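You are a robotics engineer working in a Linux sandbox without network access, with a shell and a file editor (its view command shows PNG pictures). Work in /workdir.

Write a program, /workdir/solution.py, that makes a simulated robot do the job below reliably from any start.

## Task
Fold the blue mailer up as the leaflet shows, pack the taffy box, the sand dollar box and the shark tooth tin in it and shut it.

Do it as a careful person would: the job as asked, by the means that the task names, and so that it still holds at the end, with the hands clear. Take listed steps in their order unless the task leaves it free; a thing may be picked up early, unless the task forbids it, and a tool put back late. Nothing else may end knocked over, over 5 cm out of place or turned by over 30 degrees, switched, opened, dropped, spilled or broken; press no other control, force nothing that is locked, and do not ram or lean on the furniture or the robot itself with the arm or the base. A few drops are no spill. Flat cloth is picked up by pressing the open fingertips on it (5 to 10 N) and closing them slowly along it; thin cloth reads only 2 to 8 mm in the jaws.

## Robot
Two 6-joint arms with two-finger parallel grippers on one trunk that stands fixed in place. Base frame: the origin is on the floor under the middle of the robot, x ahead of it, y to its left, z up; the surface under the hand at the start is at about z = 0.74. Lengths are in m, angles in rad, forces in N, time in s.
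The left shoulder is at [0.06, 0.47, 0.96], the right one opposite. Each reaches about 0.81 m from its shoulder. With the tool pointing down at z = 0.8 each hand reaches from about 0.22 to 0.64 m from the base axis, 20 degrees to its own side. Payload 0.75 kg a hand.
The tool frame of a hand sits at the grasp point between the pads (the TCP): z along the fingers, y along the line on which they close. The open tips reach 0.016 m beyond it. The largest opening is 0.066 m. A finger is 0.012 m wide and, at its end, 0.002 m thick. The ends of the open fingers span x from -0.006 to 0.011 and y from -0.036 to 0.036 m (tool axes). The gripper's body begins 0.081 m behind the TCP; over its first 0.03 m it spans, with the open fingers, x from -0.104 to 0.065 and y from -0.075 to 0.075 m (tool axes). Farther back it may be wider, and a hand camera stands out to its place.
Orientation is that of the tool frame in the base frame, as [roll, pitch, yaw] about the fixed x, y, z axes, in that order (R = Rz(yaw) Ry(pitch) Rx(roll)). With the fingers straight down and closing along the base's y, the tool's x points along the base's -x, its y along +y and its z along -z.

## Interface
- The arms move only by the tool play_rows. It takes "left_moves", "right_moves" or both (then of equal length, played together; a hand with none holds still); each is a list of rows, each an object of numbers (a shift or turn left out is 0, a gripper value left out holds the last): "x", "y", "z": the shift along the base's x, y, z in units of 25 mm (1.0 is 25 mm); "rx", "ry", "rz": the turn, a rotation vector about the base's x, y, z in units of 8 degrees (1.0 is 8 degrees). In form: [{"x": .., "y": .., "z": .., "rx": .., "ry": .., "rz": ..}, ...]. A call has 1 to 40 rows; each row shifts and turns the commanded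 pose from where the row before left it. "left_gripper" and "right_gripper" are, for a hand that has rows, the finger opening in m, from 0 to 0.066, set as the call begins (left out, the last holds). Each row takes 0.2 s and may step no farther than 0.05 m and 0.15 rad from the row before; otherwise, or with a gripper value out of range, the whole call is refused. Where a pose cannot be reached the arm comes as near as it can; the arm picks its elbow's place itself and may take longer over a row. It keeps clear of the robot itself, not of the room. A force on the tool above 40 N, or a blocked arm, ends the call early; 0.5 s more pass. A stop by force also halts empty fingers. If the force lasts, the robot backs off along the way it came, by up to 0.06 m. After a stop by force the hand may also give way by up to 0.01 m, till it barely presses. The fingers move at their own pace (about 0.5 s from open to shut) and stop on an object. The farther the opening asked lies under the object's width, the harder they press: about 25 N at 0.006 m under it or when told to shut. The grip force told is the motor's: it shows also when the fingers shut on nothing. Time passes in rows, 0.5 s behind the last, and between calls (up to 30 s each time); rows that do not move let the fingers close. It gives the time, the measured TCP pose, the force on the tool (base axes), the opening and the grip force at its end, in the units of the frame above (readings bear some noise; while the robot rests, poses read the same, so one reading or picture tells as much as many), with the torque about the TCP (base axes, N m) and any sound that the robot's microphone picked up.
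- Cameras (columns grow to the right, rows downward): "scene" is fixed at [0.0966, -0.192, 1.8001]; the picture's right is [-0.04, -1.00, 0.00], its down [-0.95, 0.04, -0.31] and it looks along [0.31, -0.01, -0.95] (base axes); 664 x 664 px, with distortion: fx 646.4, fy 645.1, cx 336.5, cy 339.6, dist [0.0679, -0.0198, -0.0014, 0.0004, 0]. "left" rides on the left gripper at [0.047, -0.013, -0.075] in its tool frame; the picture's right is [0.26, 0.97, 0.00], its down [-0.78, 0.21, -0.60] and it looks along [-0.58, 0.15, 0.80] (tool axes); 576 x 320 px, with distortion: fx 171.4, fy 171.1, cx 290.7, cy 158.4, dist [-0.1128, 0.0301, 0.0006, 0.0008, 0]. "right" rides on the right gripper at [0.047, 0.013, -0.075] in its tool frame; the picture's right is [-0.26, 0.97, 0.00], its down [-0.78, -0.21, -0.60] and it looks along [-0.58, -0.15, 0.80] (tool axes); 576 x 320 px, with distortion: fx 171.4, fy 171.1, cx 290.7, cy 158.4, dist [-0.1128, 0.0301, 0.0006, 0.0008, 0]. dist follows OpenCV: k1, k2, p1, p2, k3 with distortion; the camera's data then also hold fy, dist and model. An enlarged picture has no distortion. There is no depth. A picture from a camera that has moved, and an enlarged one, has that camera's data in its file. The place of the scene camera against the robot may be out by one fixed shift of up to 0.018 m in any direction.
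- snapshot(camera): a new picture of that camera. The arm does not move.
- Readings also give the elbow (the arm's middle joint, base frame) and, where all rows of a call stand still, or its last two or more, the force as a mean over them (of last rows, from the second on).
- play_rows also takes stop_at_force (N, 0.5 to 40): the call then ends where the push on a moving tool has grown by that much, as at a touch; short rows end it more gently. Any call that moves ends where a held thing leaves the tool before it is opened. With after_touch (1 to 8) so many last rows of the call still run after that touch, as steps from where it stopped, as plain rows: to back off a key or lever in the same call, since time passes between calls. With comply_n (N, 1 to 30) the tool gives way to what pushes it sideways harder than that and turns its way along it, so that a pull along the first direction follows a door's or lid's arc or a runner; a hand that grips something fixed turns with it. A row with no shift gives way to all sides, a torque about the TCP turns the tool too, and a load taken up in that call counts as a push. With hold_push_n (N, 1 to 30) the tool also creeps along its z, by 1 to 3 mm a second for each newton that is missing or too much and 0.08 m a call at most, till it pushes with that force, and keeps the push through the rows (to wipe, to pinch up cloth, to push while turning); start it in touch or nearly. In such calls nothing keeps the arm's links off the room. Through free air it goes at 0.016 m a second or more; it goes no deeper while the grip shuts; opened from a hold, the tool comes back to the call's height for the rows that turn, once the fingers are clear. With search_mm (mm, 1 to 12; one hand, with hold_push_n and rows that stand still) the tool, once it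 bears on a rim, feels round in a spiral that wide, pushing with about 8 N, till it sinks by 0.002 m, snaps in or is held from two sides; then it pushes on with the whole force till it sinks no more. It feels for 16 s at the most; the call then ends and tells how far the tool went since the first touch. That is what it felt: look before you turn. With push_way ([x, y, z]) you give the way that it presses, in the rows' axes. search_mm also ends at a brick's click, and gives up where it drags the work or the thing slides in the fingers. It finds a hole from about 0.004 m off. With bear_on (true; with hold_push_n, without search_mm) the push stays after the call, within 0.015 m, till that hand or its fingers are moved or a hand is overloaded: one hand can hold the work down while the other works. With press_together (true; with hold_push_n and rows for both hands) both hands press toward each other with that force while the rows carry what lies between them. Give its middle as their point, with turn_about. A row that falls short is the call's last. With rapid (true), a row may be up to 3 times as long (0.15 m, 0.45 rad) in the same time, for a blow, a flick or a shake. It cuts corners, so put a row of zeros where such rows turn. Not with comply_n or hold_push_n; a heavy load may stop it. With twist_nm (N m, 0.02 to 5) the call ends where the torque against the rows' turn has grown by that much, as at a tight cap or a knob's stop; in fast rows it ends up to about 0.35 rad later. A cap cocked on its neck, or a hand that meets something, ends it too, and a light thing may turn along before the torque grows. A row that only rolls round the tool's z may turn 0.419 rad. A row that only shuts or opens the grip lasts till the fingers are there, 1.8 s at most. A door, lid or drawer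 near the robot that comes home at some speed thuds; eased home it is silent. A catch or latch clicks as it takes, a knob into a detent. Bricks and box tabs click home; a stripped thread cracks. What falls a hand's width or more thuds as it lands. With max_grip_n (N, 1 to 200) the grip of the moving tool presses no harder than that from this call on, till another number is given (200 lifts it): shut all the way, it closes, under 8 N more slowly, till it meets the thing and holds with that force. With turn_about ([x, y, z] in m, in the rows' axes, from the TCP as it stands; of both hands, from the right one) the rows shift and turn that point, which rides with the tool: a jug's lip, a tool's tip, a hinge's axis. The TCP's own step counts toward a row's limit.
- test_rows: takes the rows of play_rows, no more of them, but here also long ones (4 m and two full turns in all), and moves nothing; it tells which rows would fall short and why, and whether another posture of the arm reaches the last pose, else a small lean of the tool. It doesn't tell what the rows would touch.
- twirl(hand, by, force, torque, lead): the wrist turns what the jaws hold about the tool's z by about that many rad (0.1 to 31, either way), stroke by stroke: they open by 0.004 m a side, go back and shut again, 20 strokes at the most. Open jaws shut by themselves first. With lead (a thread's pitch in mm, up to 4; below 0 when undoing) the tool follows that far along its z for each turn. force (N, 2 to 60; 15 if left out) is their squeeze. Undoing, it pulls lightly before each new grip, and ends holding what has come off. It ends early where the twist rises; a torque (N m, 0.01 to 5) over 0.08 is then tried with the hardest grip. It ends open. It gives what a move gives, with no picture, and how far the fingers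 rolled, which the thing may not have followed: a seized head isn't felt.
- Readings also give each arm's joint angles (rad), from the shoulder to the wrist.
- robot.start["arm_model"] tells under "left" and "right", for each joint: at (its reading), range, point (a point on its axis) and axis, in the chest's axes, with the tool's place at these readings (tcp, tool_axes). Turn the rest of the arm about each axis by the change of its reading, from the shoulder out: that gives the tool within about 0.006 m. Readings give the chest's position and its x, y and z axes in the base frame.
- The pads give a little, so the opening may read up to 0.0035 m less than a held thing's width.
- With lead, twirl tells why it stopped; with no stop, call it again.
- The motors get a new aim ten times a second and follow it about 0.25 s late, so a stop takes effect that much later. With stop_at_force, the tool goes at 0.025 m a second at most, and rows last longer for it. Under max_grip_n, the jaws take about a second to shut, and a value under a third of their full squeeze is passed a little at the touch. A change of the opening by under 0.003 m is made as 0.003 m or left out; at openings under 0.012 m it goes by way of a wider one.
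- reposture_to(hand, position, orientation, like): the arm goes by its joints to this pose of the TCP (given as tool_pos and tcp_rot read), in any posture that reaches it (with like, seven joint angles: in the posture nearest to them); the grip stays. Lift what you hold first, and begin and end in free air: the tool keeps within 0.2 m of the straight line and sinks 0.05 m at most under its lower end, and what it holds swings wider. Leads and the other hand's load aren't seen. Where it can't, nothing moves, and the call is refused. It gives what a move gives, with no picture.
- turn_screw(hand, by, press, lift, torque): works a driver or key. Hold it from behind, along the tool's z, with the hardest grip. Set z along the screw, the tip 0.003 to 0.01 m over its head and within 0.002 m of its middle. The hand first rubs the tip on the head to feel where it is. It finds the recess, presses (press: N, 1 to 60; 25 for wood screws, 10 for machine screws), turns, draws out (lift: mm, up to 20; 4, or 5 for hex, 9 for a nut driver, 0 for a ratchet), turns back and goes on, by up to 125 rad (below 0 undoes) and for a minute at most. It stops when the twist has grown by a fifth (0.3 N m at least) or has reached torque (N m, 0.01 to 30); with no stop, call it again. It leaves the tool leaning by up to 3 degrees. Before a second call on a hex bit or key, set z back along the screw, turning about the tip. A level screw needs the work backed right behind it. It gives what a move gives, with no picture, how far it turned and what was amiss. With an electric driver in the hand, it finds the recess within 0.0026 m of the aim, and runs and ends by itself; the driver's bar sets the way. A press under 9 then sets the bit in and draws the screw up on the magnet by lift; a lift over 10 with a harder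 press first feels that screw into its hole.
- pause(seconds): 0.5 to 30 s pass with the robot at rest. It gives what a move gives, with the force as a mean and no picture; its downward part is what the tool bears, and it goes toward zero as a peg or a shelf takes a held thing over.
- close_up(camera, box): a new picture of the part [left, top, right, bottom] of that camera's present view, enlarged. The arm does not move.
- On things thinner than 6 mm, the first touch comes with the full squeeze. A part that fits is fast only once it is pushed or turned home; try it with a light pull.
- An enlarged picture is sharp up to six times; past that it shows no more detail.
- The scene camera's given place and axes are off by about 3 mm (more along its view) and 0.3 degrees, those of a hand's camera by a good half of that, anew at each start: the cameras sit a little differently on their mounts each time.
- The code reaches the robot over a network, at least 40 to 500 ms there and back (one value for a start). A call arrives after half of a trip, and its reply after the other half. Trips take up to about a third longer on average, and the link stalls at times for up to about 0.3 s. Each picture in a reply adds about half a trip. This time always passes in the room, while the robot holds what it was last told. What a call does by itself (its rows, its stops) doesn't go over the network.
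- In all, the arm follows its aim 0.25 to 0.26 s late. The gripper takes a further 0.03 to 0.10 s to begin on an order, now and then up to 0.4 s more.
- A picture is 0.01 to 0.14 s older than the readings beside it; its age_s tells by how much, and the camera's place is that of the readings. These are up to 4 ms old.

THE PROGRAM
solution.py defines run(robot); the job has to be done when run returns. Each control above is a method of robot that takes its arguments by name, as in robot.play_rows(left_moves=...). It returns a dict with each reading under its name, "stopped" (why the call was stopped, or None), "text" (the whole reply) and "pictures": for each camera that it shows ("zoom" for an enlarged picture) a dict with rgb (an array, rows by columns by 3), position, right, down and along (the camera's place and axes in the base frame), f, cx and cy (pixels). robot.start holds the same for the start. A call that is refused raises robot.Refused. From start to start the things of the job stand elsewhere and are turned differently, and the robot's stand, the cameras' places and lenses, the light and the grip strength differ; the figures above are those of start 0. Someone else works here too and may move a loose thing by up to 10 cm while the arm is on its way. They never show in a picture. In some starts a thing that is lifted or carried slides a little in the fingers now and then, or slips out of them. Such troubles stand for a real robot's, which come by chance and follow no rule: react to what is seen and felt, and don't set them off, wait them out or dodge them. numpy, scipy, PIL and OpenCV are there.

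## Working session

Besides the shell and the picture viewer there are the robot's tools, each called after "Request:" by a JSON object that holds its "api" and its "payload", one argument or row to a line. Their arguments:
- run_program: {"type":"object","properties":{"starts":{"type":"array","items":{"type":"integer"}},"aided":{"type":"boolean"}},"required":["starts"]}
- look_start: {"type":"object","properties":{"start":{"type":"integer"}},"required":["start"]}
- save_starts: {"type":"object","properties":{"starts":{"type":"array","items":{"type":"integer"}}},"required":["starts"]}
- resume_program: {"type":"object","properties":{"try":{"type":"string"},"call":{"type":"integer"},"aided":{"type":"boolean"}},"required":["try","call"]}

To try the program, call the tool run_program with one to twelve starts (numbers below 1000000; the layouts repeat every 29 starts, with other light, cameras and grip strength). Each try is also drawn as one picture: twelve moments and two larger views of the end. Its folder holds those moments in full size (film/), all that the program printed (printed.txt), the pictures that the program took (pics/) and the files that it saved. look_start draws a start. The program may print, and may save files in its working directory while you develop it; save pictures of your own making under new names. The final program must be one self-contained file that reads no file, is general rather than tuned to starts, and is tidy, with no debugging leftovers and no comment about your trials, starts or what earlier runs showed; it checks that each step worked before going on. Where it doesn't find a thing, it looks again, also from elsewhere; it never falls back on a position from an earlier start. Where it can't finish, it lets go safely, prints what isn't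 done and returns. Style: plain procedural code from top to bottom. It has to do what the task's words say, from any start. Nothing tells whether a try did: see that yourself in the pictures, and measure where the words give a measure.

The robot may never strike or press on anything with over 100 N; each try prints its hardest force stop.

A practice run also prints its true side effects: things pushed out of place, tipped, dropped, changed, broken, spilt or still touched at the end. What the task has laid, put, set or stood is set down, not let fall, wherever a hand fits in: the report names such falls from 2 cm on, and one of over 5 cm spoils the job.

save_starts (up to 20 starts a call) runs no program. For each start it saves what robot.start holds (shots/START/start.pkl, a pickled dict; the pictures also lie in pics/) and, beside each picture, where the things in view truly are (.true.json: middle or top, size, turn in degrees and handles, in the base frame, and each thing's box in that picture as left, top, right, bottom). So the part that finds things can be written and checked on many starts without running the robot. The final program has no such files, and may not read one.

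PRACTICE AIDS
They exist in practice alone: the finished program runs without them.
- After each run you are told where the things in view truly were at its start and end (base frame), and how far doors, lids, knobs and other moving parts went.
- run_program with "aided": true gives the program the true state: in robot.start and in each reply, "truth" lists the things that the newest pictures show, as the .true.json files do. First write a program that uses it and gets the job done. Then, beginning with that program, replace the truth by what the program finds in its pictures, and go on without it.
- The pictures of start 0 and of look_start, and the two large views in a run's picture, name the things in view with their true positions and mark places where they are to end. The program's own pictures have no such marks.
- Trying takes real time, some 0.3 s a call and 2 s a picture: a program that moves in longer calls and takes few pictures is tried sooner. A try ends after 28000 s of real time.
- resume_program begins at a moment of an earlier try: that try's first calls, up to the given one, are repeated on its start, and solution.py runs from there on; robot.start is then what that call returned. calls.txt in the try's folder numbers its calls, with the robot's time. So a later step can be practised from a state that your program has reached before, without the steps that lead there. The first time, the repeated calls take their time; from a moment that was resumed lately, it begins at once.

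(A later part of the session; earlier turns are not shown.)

```bash
cd /workdir && cat act.py fold.py
```

```text
SHUT_TIP = (3, 0, 15)
WORK = np.array([0.385, 0, TABLE])


def at(point, R, tip=SHUT_TIP, push=(0, 0, 0)):
    """Way point with the tool's point tip at a point of the mailer's frame (both mm); R and push in its axes."""
    centre, M = S["box"]
    return centre + M @ (np.array(point, float) - R @ tip) / 1000, M @ R, M @ np.array(push, float)


def local(p):
    return S["box"][1].T @ (p - S["box"][0]) * 1000


def tip_at(hand, tip=SHUT_TIP):
    p, R = where(hand)
    return local(p + R @ tip / 1000)


def heading(azimuth, elevation):
    a, e = np.radians([azimuth, elevation])
    return np.array([np.cos(a) * np.cos(e), np.sin(a) * np.cos(e), -np.sin(e)])


def chisel(azimuth, elevation, side):
    """Fingers one behind the other; the camera is on their left (side 1) or right (side -1)."""
    return aim(heading(azimuth, elevation), side * heading(azimuth + 90, 0))


def rear_tip(side, width):
    return 3, -side * (500 * width + 0.5), 15


def glide(goals, grip=None):
    """Go through free air, by the joints, without sinking under the straight line."""
    paths = {}
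    spans = {hand: (S["arm"][hand]["q"], joints_for(hand, *goal[:2])) for hand, goal in goals.items()}
    n = 2 + int(max(np.abs(b - a).max() for a, b in spans.values()) / 0.11)
    for hand, (a, b) in spans.items():
        poses = [true_pose(hand, a + (b - a) * t) for t in np.linspace(0, 1, n + 1)]
        line = np.linspace(poses[0][0][2], poses[-1][0][2], n + 1)
        paths[hand] = [(p + UP * max(0, z - p[2]), R) for (p, R), z in zip(poses, line)][1:]
    return move(paths, step=0.045, turn=0.14, grip=grip)


def press(paths, **options):
    """A move against the work, which a stop by force merely cuts short."""
    with suppress(Upset):
        move(paths, **options)


def raised(pose, height):
    return pose[0] + UP * height, pose[1]


def rise(hand, height=0.07, back=0.0):
    p, R = where(hand)
    if len(S["arm"][hand]["goal"]) > 2 and np.any(S["arm"][hand]["goal"][2]):
        move({hand: [(p + UP * 0.002, R)]})
    trim(hand)
    move({hand: [(p + UP * height - R[:, 2] * back, R)]})


def glance(expected=None):
    """Make sure that the mailer still lies about where it was last seen."""
    centre, M = S["box"]
    look(expected)
    if np.linalg.norm(S["box"][0] - centre) > 0.015 or abs(yaw_of(S["box"][1] @ M.T)) > 6:
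        raise Upset("the mailer has moved")


def confirm(expected, least):
    """Whether hinges have at least these angles; if they don't seem to, look again from elsewhere."""
    reached = lambda: all(S["angles"][name] > angle for name, angle in least.items())
    look(expected)
    if not reached():
        withdraw(44)
        look(expected)
    return reached()


def hold(hand, point, R, height=0.08):
    """Press on the mailer with the shut fingers."""
    S["holder"] = hand
    glide({hand: raised(at(point, R), height)}, grip={hand: 0})
    glance()
    move({hand: [raised(at(point, R), 0.008)]})
    trim(hand)
    move({hand: [at(point, R, push=-force * UP) for force in (0, 2.5, 7, 12, 17)]}, step=0.004)
    show('hold', hand)  #dev


def arc(hinge, out, radius, degrees):
    a = np.radians(degrees)
    return np.array([*hinge, 1.5]) + radius * (np.cos(a) * np.array([*out, 0]) + np.sin(a) * UP)


def wait(seconds):
    order("pause", seconds=seconds)


def on_flap(hinge, out, degrees, radius, R, tip=SHUT_TIP, force=0, inward=0, gap=1.5):
    """Way point with the fingertip pushing on the outer face of a flap that stands at that angle."""
    a, o = np.radians(degrees), np.array([*out, 0.0])
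    along, across = np.cos(a) * o + np.sin(a) * UP, np.cos(a) * UP - np.sin(a) * o
    return at(arc(hinge, out, radius, degrees) - gap * across, R, tip, force * across - inward * along)


def jaws(hand, width, force=200):
    return order("play_rows", **{hand + "_moves": [{}], hand + "_gripper": width}, max_grip_n=force)[hand + "_grip_width"]


def slide_blank(goal):
    """Press on two flat spots of the blank and slide it toward a pose."""
    centre, M = S["box"]
    spin = rotvec(goal[1] @ M.T)
    spots = [(0, -85, 3), (0, 100, 3), (0, 170, 3)] \
        + [(s * u, v, 3) for s in (-1, 1) for u, v in ((120, 0), (105, -80), (105, 80), (60, 150))]
    flat = lambda v: abs(v) < 50 or S["angles"].get("back" if v > 0 else "front", 0) < 20
    tracks = np.array([[centre + t * (goal[0] - centre) + rot(t * spin) @ M @ spot / 1000 for t in np.linspace(0, 1, 9)]
                       for spot in spots if flat(spot[1])])
    cramped = np.maximum(0, 0.275 - tracks[..., 0].min(1))
    paths = {}
    for hand, s in SIDE.items():
        handy = (centre + goal[0]) / 2 + (0, 0.13 * s, 0)
        track = tracks[(np.linalg.norm(tracks[:, 4] - handy, axis=1) + 4 * cramped).argmin()]
        choices = [aim(heading(-azimuth * s, elevation), -UP) for azimuth, elevation in grid((70, 85, 100), (65, 73))]
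        R = min(choices, key=lambda R: max(strain(hand, p + height * UP, R) for p in track for height in (0.015, 0.075)))
        paths[hand] = [(p - R @ (0.008, 0, 0.015), R, 4 * way / max(np.linalg.norm(way), 0.001) - 8 * UP)
                       for p, way in zip(track, np.gradient(track, axis=0))]
    glide({hand: raised(path[0], 0.06) for hand, path in paths.items()}, grip={hand: 0 for hand in SIDE})
    move({hand: [raised(path[0], 0.008)] for hand, path in paths.items()})
    trim(*SIDE)
    move({hand: [(*path[0][:2], -force * UP) for force in (0, 4, 8)] for hand, path in paths.items()})
    slip = {hand: (where(hand)[0] - path[0][0]) * (1, 1, 0) for hand, path in paths.items()}
    move({hand: [(p + slip[hand], R, push) for p, R, push in path] for hand, path in paths.items()}, step=0.012)
    S["box"] = goal
    for hand in SIDE: show('slid', hand)  #dev
    for _ in range(3):
        miss = {hand: (path[-1][0] + slip[hand] - where(hand)[0]) * (1, 1, 0) for hand, path in paths.items()}
        if max(map(np.linalg.norm, miss.values())) < 0.004:
            break
        move({hand: [(S["arm"][hand]["goal"][0] + miss[hand], *path[-1][1:])] for hand, path in paths.items()}, step=0.006)
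    move({hand: [raised(where(hand), 0.003), raised(where(hand), 0.06)] for hand in SIDE})


def lay_out():
    """Turn the blank so that its front points at one arm and its lid at the other; returns these two."""
    side = 1 if abs(yaw_of(S["box"][1])) > 135 else -1
    goal = np.array([0.39, 0.04 * side, TABLE]), about("z", 90 + 90 * side)
    slack = 1.6 if S["angles"] else 1
    for _ in range(8):
        turn = yaw_of(goal[1] @ S["box"][1].T)
        log('  to turn %.0f' % turn, ((goal[0] - S['box'][0]) * 1e3).round())  #dev
        if abs(turn) < 5 * slack and np.linalg.norm(S["box"][0] - goal[0]) < 0.013 * slack:
            return ("left", "right")[::side]
        if abs(turn) > 50:
            slide_blank((np.array([0.36, 0.03, TABLE]), about("z", 50 * np.sign(turn)) @ S["box"][1]))
        else:
            slide_blank((goal[0], about("z", np.clip(0.2 * turn, -5, 5)) @ goal[1]))
        look()
    raise Upset("the blank doesn't slide")


def pry(hand, hinge, out, radius, side, force, lift, degrees, bow=0):
    """Raise a flat flap by the friction of a fingertip on its edge, till its crease keeps some of the bend."""
    o = np.array([*out, 0.0])
    R, tip = chisel(np.degrees(np.arctan2(-o[1], -o[0])), 80, side), rear_tip(side, OPEN)
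    edge = np.array([*hinge, 0]) + radius * o
    glide({hand: at(edge + 6 * o + 50 * UP, R, tip)}, grip={hand: OPEN})
    glance()
    move({hand: [at(edge + 6 * o + 7 * UP, R, tip)]})
    trim(hand)
    move({hand: [at(edge + 5 * o, R, tip, -k * UP) for k in (1, 4, 1.5)]
          + [at(edge, R, tip, -2 * UP - 7 * k * o) for k in (0.3, 0.7, 1)]}, step=0.004)
    show('edge', hand, tip)  #dev
    move({hand: [on_flap(hinge, out, degrees * t, radius - bow * t * t, R, tip, min(1, 0.3 + 2 * t) * lift,
                         min(force, 8 + 16 * t)) for t in (0, 0.12, 0.25, 0.4, 0.55, 0.7, 0.85, 1)]}, step=0.012)
    show('pried', hand, tip)  #dev
    wait(1.5)
    top = tip_at(hand, tip)
    move({hand: [at(top, R, tip), at(top + 15 * o, R, tip), at(edge + 14 * o + 25 * UP, R, tip)]})
    show('let go', hand, tip)  #dev


def slip_under(hand, hinge, out, radius, side, depth):
    """Bring the rear fingertip under the raised edge of a flap."""
    o = np.array([*out, 0.0])
    R, tip = chisel(np.degrees(np.arctan2(-o[1], -o[0])), 45, side), rear_tip(side, 0.036)
    edge = np.array([*hinge, 2.5]) + radius * o
    glide({hand: at(edge + 14 * o + 18 * UP, R, tip)}, grip={hand: 0.036})
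    move({hand: [at(edge + 9 * o + 4 * UP, R, tip)]})
    trim(hand)
    move({hand: [at(edge + 5 * o, R, tip), at(edge - 4 * o, R, tip), at(edge - depth * o + UP, R, tip, -2 * o)]},
         step=0.004)
    show('under', hand, tip)  #dev
    return tip


def fold_front():
    """Fold the front wall far over, so that it springs back to upright."""
    front, back = lay_out()
    s = SIDE[front]
    hinge, out = (22 * s, -51.5), (0, -1)
    hold(back, (22 * s, 32, 3), chisel(-90, 50, s))
    if S["angles"].get("front", 0) < 12:
        pry(front, hinge, out, 58, -s, 13, 4.5, 35)
    tip = slip_under(front, hinge, out, 58, -s, 8)
    R = chisel(90, 50, -s)
    move({front: [on_flap(hinge, out, b, 51, R, tip, 4, np.interp(b, (0, 60, 100, 130), (5, 0, 0, 1.2)),
                          np.interp(b, (0, 50), (5, 1.5))) for b in range(15, 140, 10)]
          + [on_flap(hinge, out, 143, 51, R, tip, 8, 2), on_flap(hinge, out, 146, 51, R, tip, 11, 3)]}, step=0.012)
    show('over', front, tip)  #dev
    wait(9)
    show('held', front, tip)  #dev
    move({front: [on_flap(hinge, out, b, 51, R, tip) for b in (125, 105, 85, 65)]
          + [at((22 * s, -95, 75), R, tip)]}, step=0.02)
    show('back', front, tip)  #dev
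    rise(back, 0.1, 0.05)
    rise(front)
    return confirm({"front": 86, "left front ear": -15, "right front ear": -15}, {"front": 81})


def fold_back():
    """Raise the back wall by the lid, then fold it far over; the holding hand leans out of the lid's way."""
    front, back = lay_out()
    s = SIDE[front]
    hinge, out = (0, 51.5), (0, 1)
    lean = lambda elevation: chisel(-90, elevation, s)
    hold(front, (0, -15, 3), chisel(90, 82, -s), 0.09)
    move({front: [at((0, -15, 3), chisel(90, e, -s), push=-15 * UP) for e in (74, 66, 58, 50)]})
    S["angles"]["front"] = 55
    show('leant', front)  #dev
    if S["angles"].get("back", 0) < 18:
        pry(back, hinge, out, 208.8, s, 9, 1.25, 27, 3)
        tip = slip_under(back, hinge, out, 208.8, s, 12)
        move({back: [on_flap(hinge, out, b, r, lean(e), tip, 1.8, 2) for b, r, e in
                     ((5, 193, 45), (12, 185, 40), (20, 180, 38), (35, 180, 38), (50, 180, 48), (65, 180, 60),
                      (78, 180, 64))]})
        show('up', back, tip)  #dev
        wait(1)
        move({back: [on_flap(hinge, out, b, r, lean(e), tip) for b, r, e in ((60, 185, 55), (46, 195, 46), (44, 235, 44))]})
        show('off', back, tip)  #dev
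    glide({back: at((0, 270, 70), lean(28))}, grip={back: 0})
    glance({"back": max(27, S["angles"].get("back", 0)), "lid": S["angles"].get("lid", 9)})
    if S["angles"]["back"] < 18:
        raise Upset("the back wall has stayed flat")
    move({back: [at((0, 170, 50), lean(25))]})
    move({back: [on_flap(hinge, out, b, r, lean(25), force=f) for b, r, f in
                 ((42, 125, 2), (55, 115, 3), (68, 100, 3), (76, 54, 5), (92, 52, 7))]}, step=0.02)
    show('up', back)  #dev
    S["angles"].update(back=70, lid=-15)
    move({back: [on_flap(hinge, out, b, 52, lean(e), force=f, inward=f / 8) for b, e, f in
                 ((105, 27, 7), (118, 30, 10), (130, 35, 12), (141, 40, 13))],
          front: [at((0, -15, 3), chisel(90, 50, -s), push=-f * UP) for f in (15, 11)]}, step=0.007)
    show('over', back)  #dev
    show('holder', front)  #dev
    wait(2.5)
    press({back: [on_flap(hinge, out, 147, 52, lean(42), force=14, inward=2)]}, step=0.002)
    show('more', back)  #dev
    wait(7)
    show('held', back)  #dev
    move({back: [on_flap(hinge, out, b, 50, lean(27), force=f) for b, f in ((130, 6), (110, 2), (90, 0), (70, 0))]
          + [at((0, 170, 45), lean(25)), at((0, 250, 60), lean(25))]}, step=0.02)
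    move({front: [at((0, -15, 3), chisel(90, e, -s), push=-8 * UP) for e in (60, 70, 82)]})
    show('upright', front)  #dev
    rise(front, 0.09)
    withdraw()
    return confirm({"back": 84, "lid": -25, "front": 71, "left back ear": -19, "right back ear": -19}, {"back": 79})


def way_home(bow=0):
    """Poses of the mailer from where it lies to its place of work; while it turns, it bows out that far."""
    centre, M = S["box"]
    turn = askew()
    return [(centre + t * (WORK - centre) + np.sin(np.pi * t) * abs(np.radians(turn)) * bow, about("z", -t * turn) @ M)
            for t in np.linspace(0, 1, 9)]


def askew():
    return yaw_of(about("z", 90) @ S["box"][1])


def carry(hand):
    """Take the mailer by its front wall and slide it to its place."""
    side, wall = -SIDE[hand], S["angles"]["front"]
    R, point = chisel(90, min(wall, 84), side), arc((-30 * side, -51.5), (0, -1), 38, wall)
    glide({hand: raised(at(point, R), 0.06)}, grip={hand: 0.03})
    glance()
    move({hand: [raised(at(point, R), 0.01)]})
    trim(hand)
    move({hand: [at(point, R)]})
    jaws(hand, 0, 12)
    show('gripped', hand)  #dev
    path = []
    for box in way_home(np.array([-0.016, 0.025, 0])):
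        S["box"] = box
        path.append(raised(at(point, R), 0.001))
    move({hand: path + [at(point, R)]}, step=0.02, turn=0.09)
    show('carried', hand)  #dev
    jaws(hand, 0.03)
    move({hand: [raised(at(point, R), 0.1)]})
    glide({hand: lookout(hand)})


def clasp():
    """Take the mailer between the hands by its side walls, which keeps them clear of the lid, and slide it to its place."""
    def pose(hand, u, w, force=0):
        s = -SIDE[hand]
        R = about("z", np.clip(-askew(), -20, 20)) @ about("x", 8) @ chisel(90 + 90 * s, 40, s)
        return at((u * s, 0, w), R, push=(-force * s, 0, 0))

    glide({hand: pose(hand, 135, 100) for hand in SIDE}, grip=dict.fromkeys(SIDE, 0))
    glance()
    move({hand: [pose(hand, 105, 30)] for hand in SIDE})
    trim(*SIDE)
    move({hand: [pose(hand, 91, 28, force) for force in (0, 3, 6, 8)] for hand in SIDE}, step=0.005)
    for hand in SIDE: show('clasped', hand)  #dev
    paths = {hand: [] for hand in SIDE}
    for box in way_home():
        S["box"] = box
        for hand in SIDE:
            paths[hand].append(pose(hand, 91, 30, 8))
    move(paths, step=0.01, turn=0.05)
    for hand in SIDE: show('steered', hand)  #dev
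    move({hand: [pose(hand, 91, 28, 4), pose(hand, 93, 28), pose(hand, 108, 32), pose(hand, 135, 100)] for hand in SIDE})
    withdraw()


def face_robot():
    """Bring the mailer to where each hand has a side of it, with the lid away from the robot."""
    for _ in range(4):
        if abs(askew()) < 6 and np.linalg.norm(S["box"][0] - WORK) < 0.02:
            return True
        withdraw()
        if abs(askew()) < 50 and all(S["angles"].get(side + " wing", 0) > 45 for side in SIDE):
            clasp()
        else:
            carry("right" if askew() > 0 else "left")
        look()
    raise Upset("the mailer doesn't slide")


def on_ear(s, end, wall, degrees, R, force, height=14):
    a = np.radians(degrees)
    along, across = np.array([s * np.cos(a), 0, np.sin(a)]), np.array([-s * np.sin(a), 0, np.cos(a)])
    Q = about("x", end * wall)
    point = np.array([0, end * 51.5, 1.5]) + Q @ (np.array([s * 84.8, end * height, 0]) + 36 * along - 2.5 * across)
    return at(point, R, push=force * Q @ across)


def fold_ears(hand):
    """Fold the two ears of a side far in; the hands stay at the mailer."""
    s = -SIDE[hand]
    azimuth = 90 + 90 * s
    glide({hand: at((170 * s, 0, 90), chisel(azimuth, 45, s))}, grip={hand: 0})
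    hold(OTHER[hand], (35 * s, -3, 3), about("x", 6) @ chisel(azimuth + 180, 62, s))
    glance()
    for end in (-1, 1):
        lean = lambda b: about("x", 14 - 3 * end) @ chisel(azimuth - s * end * np.interp(b, (60, 150), (0, 15)), 46, s)
        move({hand: [at((160 * s, 0, 35), lean(0)), at((160 * s, end * 90, 22), lean(0)),
                     on_ear(s, end, 80, -58, lean(0), 0)]})
        trim(hand)
        move({hand: [on_ear(s, end, 80, b, lean(b), np.interp(b, (-5, 15), (0, 2.5)),
                            np.interp(b, (55, 95, 146), (12, 19, 10)))
                     for b in (-30, -5, 15, 35, 55, 75, 95, 115, 132, 146)]}, step=0.012)
        show('ear', hand)  #dev
        wait(2)
        move({hand: [on_ear(s, end, 80, b, lean(b), 0, 10) for b in (130, 105, 80, 60)]}, step=0.02)
        show('back', hand)  #dev
    move({hand: [at((160 * s, 20, 70), lean(0))]})
    right_walls(hand)
    rise(OTHER[hand], 0.1)
    withdraw()
    ears = [hand + " front ear", hand + " back ear"]
    return confirm({**dict.fromkeys(ears, 88), "front": 87, "back": 86, "lid": -21}, dict.fromkeys(ears, 65))


def right_walls(hand):
    """Push the front and the back wall upright again, while the other hand holds the mailer."""
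    s = -SIDE[hand]
    R = about("x", 15) @ chisel(90 + 90 * s, 44, s)
    move({hand: [at((145 * s, -60, 40), R), at((110 * s, -88, 32), R), at((72 * s, -85, 30), R)]})
    move({hand: [at((72 * s, -66, 30), R), at((72 * s, -58, 30), R, push=(0, 2, 0))]}, step=0.008)
    show('front', hand)  #dev
    P, Q = (about("x", 8) @ chisel(90 + azimuth * s, 35, s) for azimuth in (90, 100))
    move({hand: [at((74 * s, -75, 30), R), at((140 * s, -75, 45), R), at((160 * s, 30, 100), P), at((150 * s, 122, 110), P),
                 at((104 * s, 127, 110), P)]})
    move({hand: [at((104 * s, 95, 110), Q), at((104 * s, 64, 110), Q)]}, step=0.015)
    show('back', hand)  #dev
    move({hand: [at((104 * s, 105, 110), P), at((165 * s, 105, 110), P), at((180 * s, 20, 90), P)]})
    show('done', hand)  #dev


def on_inner(s, roll, radius, R, tip, force):
    """Way point with the fingertip on a side's inner wall, which is rolled that far over the ears."""
    top, a = np.radians(min(roll, 90)), np.radians(roll)
    along, across = np.array([-s * np.sin(a), 0, np.cos(a)]), np.array([-s * np.cos(a), 0, -np.sin(a)])
    hinge = np.array([s * (88.3 - 6.8 * np.sin(top)), 0, 59.5 + 6.8 * np.cos(top)])
    return at(hinge + radius * along - 2 * across, R, tip, force * across)


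def fold_side(hand):
    """Raise a side's outer wall, roll its inner wall over the ears and press the tab into its slot."""
    s, other, wall = -SIDE[hand], OTHER[hand], hand + " outer wall"
    lean = lambda elevation: about("x", np.interp(elevation, (45, 66), (0, 16))) @ chisel(90 + 90 * s, elevation, s)
    hinge, out, tip = (88.3 * s, -22), (s, 0), rear_tip(-s, 0.048)
    hold(other, (-12 * s, -5, 3), about("x", 6) @ chisel(270 + 90 * s, 66, s))
    stood = S["angles"].get(wall, 0) > 80
    S["heard"].clear()
    if S["angles"].get(wall, 0) < 20:
        pry(hand, (146.3 * s, -22), out, 62.5, s, 9, 2.9, 44, 0.5)
        rear = slip_under(hand, hinge, out, 120.5, s, 12)
        move({hand: [on_flap(hinge, out, b, r, lean(e), rear, 2) for b, r, e in
                     ((8, 106, 45), (20, 102, 42), (35, 100, 40), (50, 100, 40), (65, 100, 45), (80, 100, 50),
                      (98, 100, 55))]}, step=0.02)
        show('up', hand, rear)  #dev
        move({hand: [on_flap(hinge, out, b, r, lean(e), rear) for b, r, e in
                     ((80, 106, 50), (60, 108, 45), (45, 112, 42), (38, 140, 42))]})
        S["angles"].update({wall: 39, hand + " inner wall": 15})
    else:
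        glide({hand: at((240 * s, 0, 80), lean(50), tip)})
    move({hand: [at((205 * s, 0, 70), lean(50), tip), at((170 * s, 0, 62), lean(50), tip)]}, grip={hand: 0.048})
    show('off', hand, tip)  #dev
    glance({wall: S["angles"][wall]})
    if S["angles"][wall] < 20:
        raise Upset("the side wall has stayed flat")
    trim(hand)
    move({hand: [on_flap((88.3 * s, 0), out, b, r, lean(50), tip, 2) for b, r in ((45, 90), (60, 84), (75, 80), (85, 80))]})
    show('o85', hand, tip)  #dev
    move({hand: [on_inner(s, roll, r, lean(e), tip, 7) for roll, r, e in
                 ((30, 15, 50), (55, 15, 55), (80, 15, 60), (102, 16, 66))]}, step=0.01, turn=0.06)
    show('roll102', hand, tip)  #dev
    rise(other, 0.05, 0.1)
    move({hand: [on_inner(s, roll, r, lean(e), tip, f) for roll, r, e, f in
                 ((108, 26, 78, 5), (114, 38, 90, 4), (122, 43, 90, 3), (130, 48, 90, 3))]}, step=0.01, turn=0.06)
    show('roll130', hand, tip)  #dev
    for width, u, w in ((0.039, 73, 25), (0.03, 77, 22), (0.021, 81, 19), (0.012, 85, 18)):
        press({hand: [at((u * s, 0, w), lean(90), push=-2 * UP)] * 2}, grip={hand: width}, max_grip_n=24)
        show('pinch', hand)  #dev
    clicked = seat_tab(hand, lean(90))
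    withdraw()
    parts = " front ear", " back ear", " wall top", " inner wall"
    S["angles"].update({hand + part: 90 for part in parts}, front=89, back=89)
    return confirm({wall: 90}, {wall: 80}) and (clicked or stood)


def seat_tab(hand, R):
    """Squeeze the rolled wall, then draw the eased fingers down it till the tab clicks into its slot."""
    s = -SIDE[hand]
    clicked = lambda: any("click" in line for line in S["heard"])
    for stroke in range(5):
        jaws(hand, 0)
        show('hard', hand)  #dev
        press({hand: [at((85 * s, 0, 17), R, push=-k * UP) for k in (6, 12, 17)]}, step=0.005)
        press({hand: [at((85 * s, 0, 16), R, push=-17 * UP)] * 8}, grip={hand: 0.0052})
        show('eased', hand)  #dev
        press({hand: [at((85 * s, 0, 14), R)]})
        jaws(hand, 0.024)
        if stroke > 0 and clicked():
            break
        move({hand: [at((85 * s, 0, 17), R)]})
    move({hand: [at((85 * s, 0, 100), R)]}, grip={hand: 0.04})
    show('off', hand)  #dev
    return clicked()
```

View /workdir/runs/075_start3023/film.png

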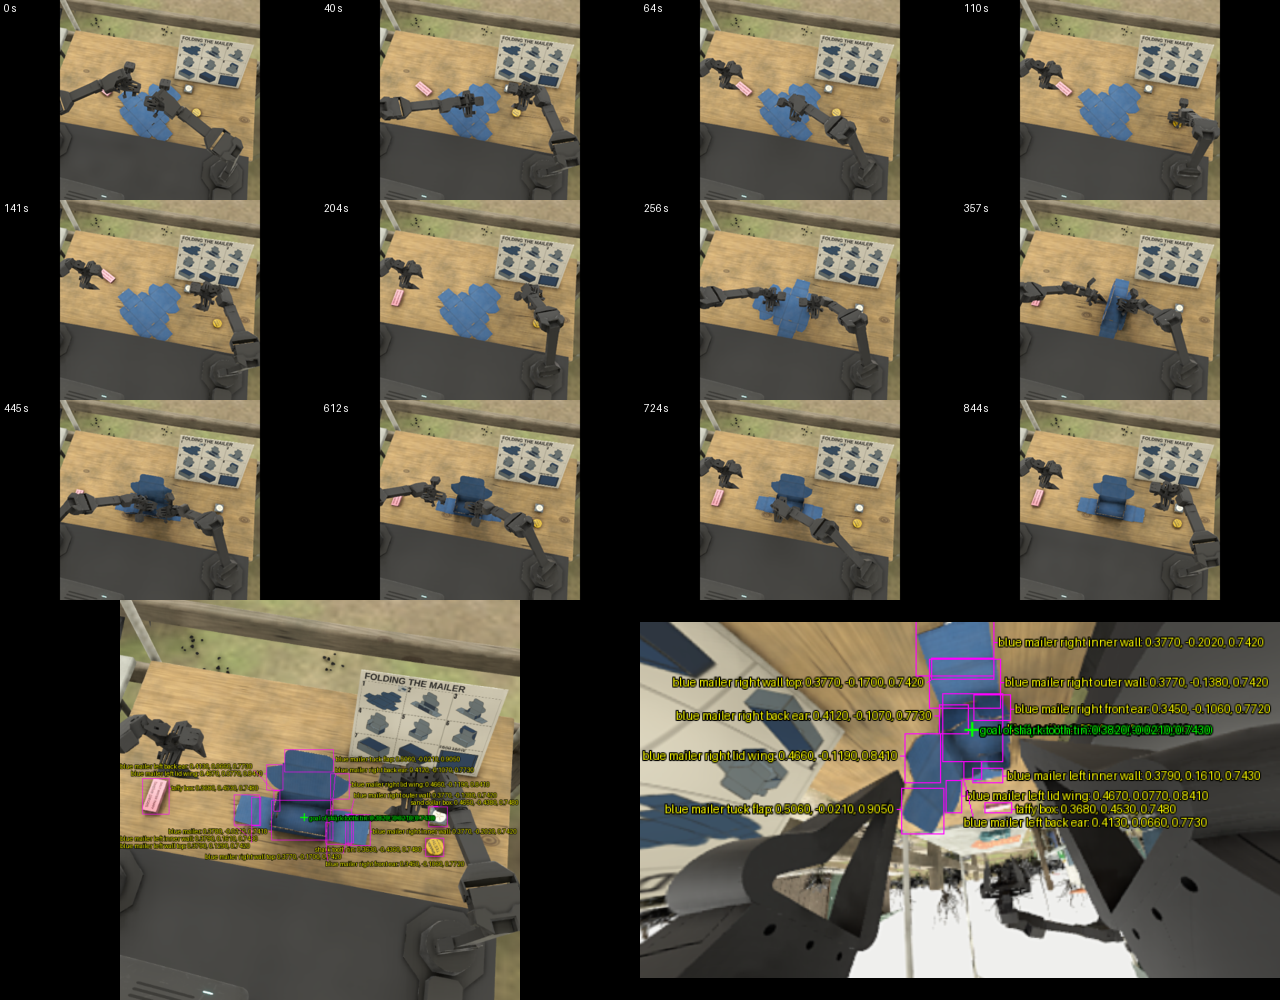

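View /workdir/runs/075_start3024/film.png

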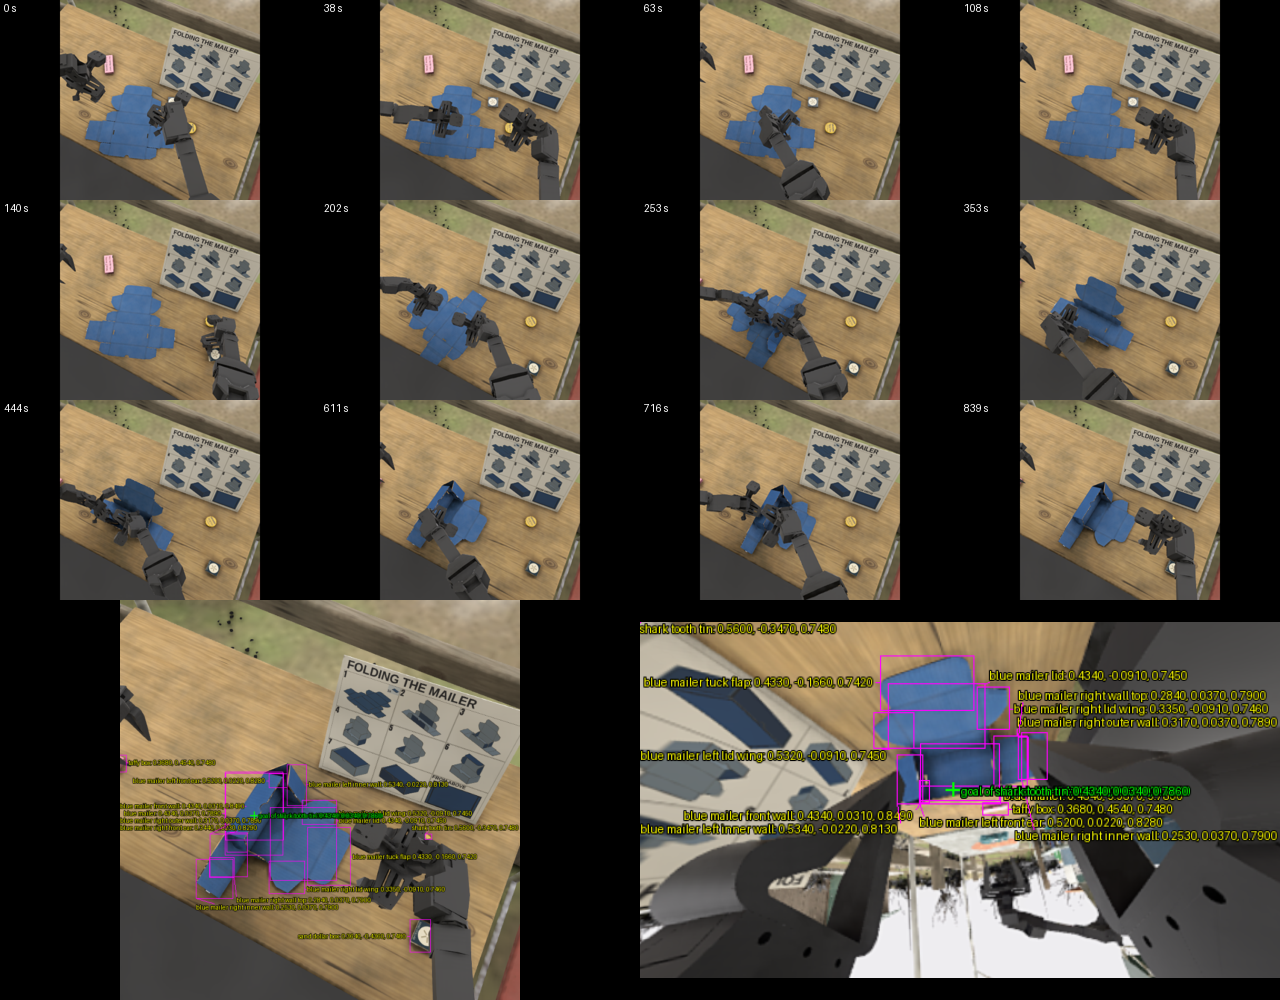

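```bash
cd /workdir && cat main.py tail.py dev.py B F V dg.py; ls runs/075_start3023 runs/075_start3023/pics | head -40; sed -n 1,5p runs/075_start3023/calls.txt | cut -c1-400
```

```text
def let_go():
    """Take the hands off whatever they touch and out of the way; a held item goes back to where it lay."""
    held, S["held"] = S["held"], None
    for hand in sorted(SIDE, key=lambda hand: hand == S["holder"]):
        rest_here(hand, S["arm"][hand]["command"])
        if held and held[1] == hand and in_fingers(*held[:2]):
            rise(hand, max(0.01, TABLE + 0.1 - where(hand)[0][2]))
            put_down(*held)
        elif where(hand)[0][2] < TABLE + 0.2:
            jaws(hand, min(OPEN, S["reply"][hand + "_grip_width"] + 0.008))
            rise(hand, 0.02, 0.08)
    withdraw()


def insist(what, *steps):
    """Do the steps till the last one tells that they have worked."""
    if skip(): return  #dev
    upset = False
    for _ in range(5):
        log('STEP', what)  #dev
        try:
            if upset:
                let_go()
                look({name: S["angles"][name] for name in loose_hinges()})
            upset = False
            if [step() for step in steps][-1]:
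                ckpt(what)  #dev
                return
            log('NOT DONE', what)  #dev
        except (Upset, S["robot"].Refused) as trouble:
            log('UPSET', what, trouble)  #dev
            print(what + ":", trouble)
            upset = True
    raise GiveUp(what)


def find_all():
    views = [coloured(view) for view in find_blank()]
    for name in ITEMS:
        S["items"][name] = find_item(name, views, REGION)
        log(' ', name, itemoff(name))  #dev
        locate(name)
    S["table"] = bare_table(views)
    return True


def run(robot):
    resume(robot)  #dev
    try:
        insist("finding the things", find_all)
        had = dict(S["items"]); S["items"].update({n: (np.zeros(3), 0) for n in ITEMS if had.get(n) is None and S['skip'] > 3})  #dev
        for name in sorted(ITEMS, key=lambda name: S["items"][name][0][0]):
            if S['skip'] > 3: S["items"] = had  #dev
            insist("setting the " + name + " aside", lambda: park(name))
        insist("laying the blank out", withdraw, look, lay_out)
        insist("folding the front wall", fold_front)
        insist("folding the back wall", fold_back)
        for hand in ("right", "left"):
            insist("folding the " + hand + " ears", face_robot, lambda: fold_ears(hand))
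        for hand in SIDE:
            insist("folding the " + hand + " side", face_robot, lambda: fold_side(hand))
        insist("creasing the tuck flap", face_robot, lambda: crease_tuck("left"))
        for hand in SIDE:
            insist("folding the " + hand + " wing", face_robot, lambda: fold_wing(hand))
        for name in ITEMS:
            insist("packing the " + name, face_robot, lambda: pack(name))
        insist("shutting the lid", face_robot, shut)
    except GiveUp as step:
        log('GIVE UP', step)  #dev
        print("Not done:", step, "and the steps after it")
        with suppress(Upset, robot.Refused):
            let_go()


_run=run
def run(robot):
    try: _run(robot)
    except Done: return
    if 'DRY' not in globals(): S['robot'].pause(seconds=30); look(); log('END',tangles().get('Lid'),tangles().get('Tuck'))
import pickle, os, glob, time
np.set_printoptions(precision=4,suppress=True,linewidth=200)
ASSIST=False; UNTIL=None
class Done(Exception): pass
def log(*a):
    with open('log.txt','a') as f: print(*a,file=f)
class Counted:
    def __init__(s,r,n=0): s.r=r; s.n=n; s.start=r.start; s.Refused=r.Refused; s.last=None; s.T={x['name']:dict(x,n=n) for x in r.start.get('truth',[])}
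    def __getattr__(s,k):
        f=getattr(s.r,k)
        def g(**kw):
            s.n+=1; r=f(**kw); s.last=r; s.T.update({x['name']:dict(x,n=s.n) for x in r.get('truth',[])})
            if r.get('stopped'): log('  STOP call',s.n,r['stopped'][:110])
            for line in r.get('text','').split('\n'):
                if any(w in line.lower() for w in ('sound','click','heard','thud','microph')): log('  TEXT',s.n,line[:140])
            for q in r:
                if 'out of reach' in q: log('  SHORT call',s.n,q[:5],r[q])
            return r
        return g
def ckpt(name):
    if 'DRY' in globals(): return
    wait(.5); S['stage']=S.get('stage',0)+1
    d={k:v for k,v in S.items() if k not in('robot','scene','views')}; d['n']=S['robot'].n; d['T']=S['robot'].T; d['scene']=slim(S['scene']); d['views']=[slim(v) for v in S.get('views',[])]
    r=S['reply']; pickle.dump(d,open('ck_%d_%.1f_%.3f.pkl'%(d['n'],r['clock'],r['left_tool_pos'][0]),'wb')); log('CKPT',name,d['n'],'t=%.0f'%r['clock'])
    if UNTIL and UNTIL in name: raise Done
def resume(robot):
    """begin, or pick up the checkpoint that matches robot.start"""
    r=robot.start
    if r.get('clock',0)<1: begin(Counted(robot)); S['skip']=0; return
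    fs=sorted(glob.glob('/workdir/runs/*/ck_*_%.1f_%.3f.pkl'%(r['clock'],r['left_tool_pos'][0])))
    if not fs:
        log('inexact',r['clock'],r['left_tool_pos'])
        fs=sorted(glob.glob('/workdir/runs/0[5-9]*/ck_*_*_*.pkl')+glob.glob('/workdir/runs/1*/ck_*_*_*.pkl'),key=lambda f:-abs(float(f.split('_')[-2])-r['clock'])-300*abs(float(f.split('_')[-1][:-4])-r['left_tool_pos'][0]))
    d=pickle.load(open(fs[-1],'rb')); S.update(d); S['robot']=Counted(robot,d['n']); S['robot'].T=d['T']; S['reply']=r; S['skip']=d['stage']
    log('RESUMED',fs[-1])
def skip():
    S['skip']-=1; return S['skip']>=0
def tdict(r): return {x['name']:x for x in r.get('truth',[])}
UV={'':(0,0),' right inner wall':(181.3,0),' left inner wall':(-181.3,0),' right wall top':(149.8,0),' left wall top':(-149.8,0),' right outer wall':(117.4,0),' left outer wall':(-117.4,0),' left front ear':(-107.3,-79.1),' right front ear':(107.3,-79.1),' left back ear':(-107.3,79.1),' right back ear':(107.3,79.1)}
def flat_truth(T):
    m=T['blue mailer']
    k=[n for n in UV if 'blue mailer'+n in T and T['blue mailer'+n].get('n')==m.get('n') and T['blue mailer'+n]['centre'][2]<.7445 and abs(T['blue mailer'+n].get('now',0))<3]
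    if len(k)<4: return np.array([*m['centre'][:2],.74]),about('z',m['yaw'])
    A=np.array([UV[n] for n in k])/1000@[1,1j]; B=np.array([T['blue mailer'+n]['centre'][:2] for n in k])@[1,1j]
    a=np.angle(((B-B.mean())*np.conj(A-A.mean())).sum()); c=B.mean()-A.mean()*np.exp(1j*a)
    return np.array([c.real,c.imag,.74]),about('z',np.degrees(a))
SHORT={'front wall':'F','back wall':'B','lid':'Lid','tuck flap':'Tuck'}; MINE={'front':'F','back':'B','lid':'Lid','tuck':'Tuck'}
for s_,n_ in (('l','left'),('r','right')):
    for a_,b_ in (('front ear','FE'),('back ear','BE'),('outer wall','O'),('wall top','T'),('inner wall','I'),('lid wing','W')): SHORT[n_+' '+a_]=s_+b_; MINE[n_+' '+a_.replace('lid ','')]=s_+b_
def tangles(T=None):
    return {SHORT[n[12:]]:t['now'] for n,t in (S['robot'].T if T is None else T).items() if 'now' in t and n[12:] in SHORT}
def boxoff():
    T=S['robot'].T
    if 'blue mailer' not in T: return np.zeros(3)
    c,M=flat_truth(T); return np.r_[local(c-S.get('gauge',0))[:2],(yaw_of(M)-yaw_of(S['box'][1])+180)%360-180]
def offby(): return 'box(%.0f %.0f y%.0f)'%tuple(boxoff())
def changes():
    A=tangles(); old=S.get('shown',{}); d={k:v for k,v in A.items() if abs(v-old.get(k,0))>2.5}; S['shown']={**old,**d}
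    return ' '.join('%s=%.0f'%kv for kv in sorted(d.items()))
def show(tag,h,tip=(3,0,15)):
    tip=np.array(tip)/1000; p,R=where(h); g,Rg=S['arm'][h]['goal'][:2]; r=S['reply']; m=S['robot'].T.get('blue mailer',{})
    log('  ',tag,h[0],'tip',local(p+R@tip).round().astype(int),'d',(local(p+R@tip)-local(g+Rg@tip)).round().astype(int),'F',(S['box'][1].T@r[h+'_contact_force']).round().astype(int),'w%.0f'%(r[h+'_grip_width']*1e3),offby(),'t%s'%m['tilt'] if m.get('tilt') else '',changes())
def slim(v): return {k:x for k,x in v.items() if not (isinstance(x,np.ndarray) and x.shape==v['rgb'].shape[:2])}
def keep(name,views,**more):
    S['k']=S.get('k',0)+1
    pickle.dump(dict(balance=S['balance'],views=[slim(v) for v in views],box=S.get('box'),angles=dict(S['angles']),error=dict(S['error']),truth=dict(S['robot'].T),gauge=S.get('gauge',0),n=S['robot'].n,**more),open('v%02d_%s.pkl'%(S['k'],name),'wb'))
def report(box,misfits,changed,loose):
    names=changed+[n for n in loose if n not in changed]
    A=tangles(); d=boxoff(); moved=local(box[0])[:2]
    err={n:S['angles'].get(n,0)-A[MINE[n]] for n in S['angles'] if MINE[n] in A}
    bad=bool(A) and (np.hypot(*d[:2])>6 or abs(d[2])>3 or any(abs(err.get(n,0))>15 for n in changed))
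    log('  LOOK %d'%S['k'],'FAIL'*int(bad),'err(%.1f %.1f y%.1f)'%tuple(d),'moved %.0f'%np.hypot(*moved),'mis',' '.join('%.3g'%m for m in misfits),' '.join('%s=%.0f(%+.0f)'%(MINE[n],S['angles'][n],err.get(n,np.nan)) for n in names if n in changed or abs(err.get(n,0))>6))
    if bad and ASSIST:
        c,M=flat_truth(S['robot'].T); S['box']=c-S['gauge'],M; S['angles'].update({n:A[MINE[n]] for n in S['angles'] if MINE[n] in A})
def itemoff(name):
    t=S['robot'].T.get(name); f=S['items'].get(name)
    if not t or not f: return 'no truth' if f else 'NOT FOUND'
    p=180 if name==TAFFY else 90
    return 'err %s y%.0f'%(((np.array(t['centre'])-S['gauge']-f[0])[:2]*1e3).round(),0 if name==TIN else (t['yaw']-f[1]+p/2)%p-p/2)
def truthof(name):
    t=S['robot'].T.get(name)
    if not t: return ''
    c,M=flat_truth(S['robot'].T); return 'at %s yaw %.0f tilt %s'%((M.T@(np.array(t['centre'])-c)*1e3).round(),(t.get('yaw',0)-yaw_of(M)+45)%90-45,t.get('tilt'))
#!/bin/bash
cd /workdir; ./mk core.py dev.py see.py find.py act.py start.py items.py fold.py lid.py main.py tail.py "$@"
#!/usr/bin/env python3
# final build: no dev code
import re,ast,py_compile
src=open('head.py').read()+''.join(open(f).read() for f in 'core.py see.py find.py act.py start.py items.py fold.py lid.py main.py'.split())
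src=src.replace('    resume(robot)  #dev','    begin(robot)')
src='\n'.join(l for l in src.split('\n') if not l.rstrip().endswith('#dev'))
src=re.sub(r'\n{4,}','\n\n\n',src).rstrip()+'\n'
open('solution.py','w').write(src); py_compile.compile('solution.py',doraise=True)
t=ast.parse(src)
defs=[n.name for n in t.body if isinstance(n,(ast.FunctionDef,ast.ClassDef))]+[x.id for n in t.body if isinstance(n,ast.Assign) for tg in n.targets for x in ast.walk(tg) if isinstance(x,ast.Name)]
used=[n.id for n in ast.walk(t) if isinstance(n,ast.Name) and isinstance(n.ctx,ast.Load)]
print('unused',[d for d in defs if d not in used],'dups',[d for d in set(defs) if defs.count(d)>1])
for f in t.body:
    if isinstance(f,ast.FunctionDef):
        st={n.id for n in ast.walk(f) if isinstance(n,ast.Name) and isinstance(n.ctx,ast.Store)}|{a.arg for a in f.args.args}
        ld={n.id for n in ast.walk(f) if isinstance(n,ast.Name) and isinstance(n.ctx,ast.Load)}
        if st-ld-{'_'}: print('unused in',f.name,st-ld-{'_'})
import builtins
allst={n.id for n in ast.walk(t) if isinstance(n,ast.Name) and isinstance(n.ctx,ast.Store)}|{n.arg for n in ast.walk(t) if isinstance(n,ast.arg)}|{n.name for n in ast.walk(t) if isinstance(n,(ast.FunctionDef,ast.ClassDef,ast.ExceptHandler))}|{(a.asname or a.name) for n in ast.walk(t) if isinstance(n,(ast.Import,ast.ImportFrom)) for a in n.names}
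print('undefined',{u for u in used if u not in allst and not hasattr(builtins,u)})
print(src.count('\n'),'lines; long:',[(i+1,len(l)) for i,l in enumerate(src.split('\n')) if len(l)>125])
#!/bin/bash
cd /workdir; D=$(./L); cat $D/log.txt | tail -${3:-200}; grep -A12 Traceback $D/printed.txt | tail -8; ls $D/z*.png >/dev/null 2>&1 && python3 mont.py ${1:-3} ${2:-400} $D/z*.png
# digest of run logs: dg.py runs/055*
import sys,re,numpy as np
for r in sys.argv[1:]:
    print('==',r); step=''; ins=[]
    for l in open(r+'/log.txt'):
        l=l.rstrip()
        if l.startswith('STEP'): step=l[5:]; continue
        why=''
        if re.search('UPSET|NOT DONE|SHORT|FAIL|GIVE|thud|NOT FOUND',l): why='!'
        m=re.search(r'd \[([^\]]*)\] F \[([^\]]*)\] w\d+ box\((\S+) (\S+) y(\S+)\) (t\d+)?',l)
        if m and 'slid' not in l:
            d,F=[np.array(x.split(),float) for x in m.groups()[:2]]
            if np.linalg.norm(F)>33: why+='F'
            if np.linalg.norm(d)>13 and 'eased' not in l: why+='d'
            if m[6] and int(m[6][1:])>2: why+='t'
            if (np.hypot(float(m[3]),float(m[4]))>9 or abs(float(m[5]))>4) and not re.search('tuck15|  off',l): why+='b'
        m=re.search(r'(\w+) \w+ inside (\S+) .* at \[([^\]]*)\] yaw (\S+) tilt (\S+)',l)
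        if m: ins.append('%s %s [%s] y%s t%s'%(m[1][:2],m[2],' '.join(m[3].replace('.','').split()),m[4],m[5]))
        if l.startswith('END'): ins.append(l)
        if why: print('  ',why,step[-14:],'|',re.sub(r'\s+',' ',l)[:150])
    print('   ',' | '.join(ins))
runs/075_start3023:
calls.txt
film
film.png
pics
printed.txt
solution.py

runs/075_start3023/pics:
000_left.json
000_left.png
000_right.json
000_right.png
000_scene.json
000_scene.png
006_left.json
006_left.png
007_right.json
007_right.png
011_left.json
011_left.png
012_right.json
012_right.png
015_left.json
015_left.png
016_right.json
016_right.png
017_zoom.json
017_zoom.png
021_left.json
021_left.png
024_left.json
024_left.png
028_left.json
028_left.png
032_left.json
032_left.png
035_left.json
035_left.png
039_left.json
1 5.1 s play_rows
2 6.0 s reposture_to
3 6.8 s reposture_to
4 7.9 s pause
5 8.1 s snapshot
```

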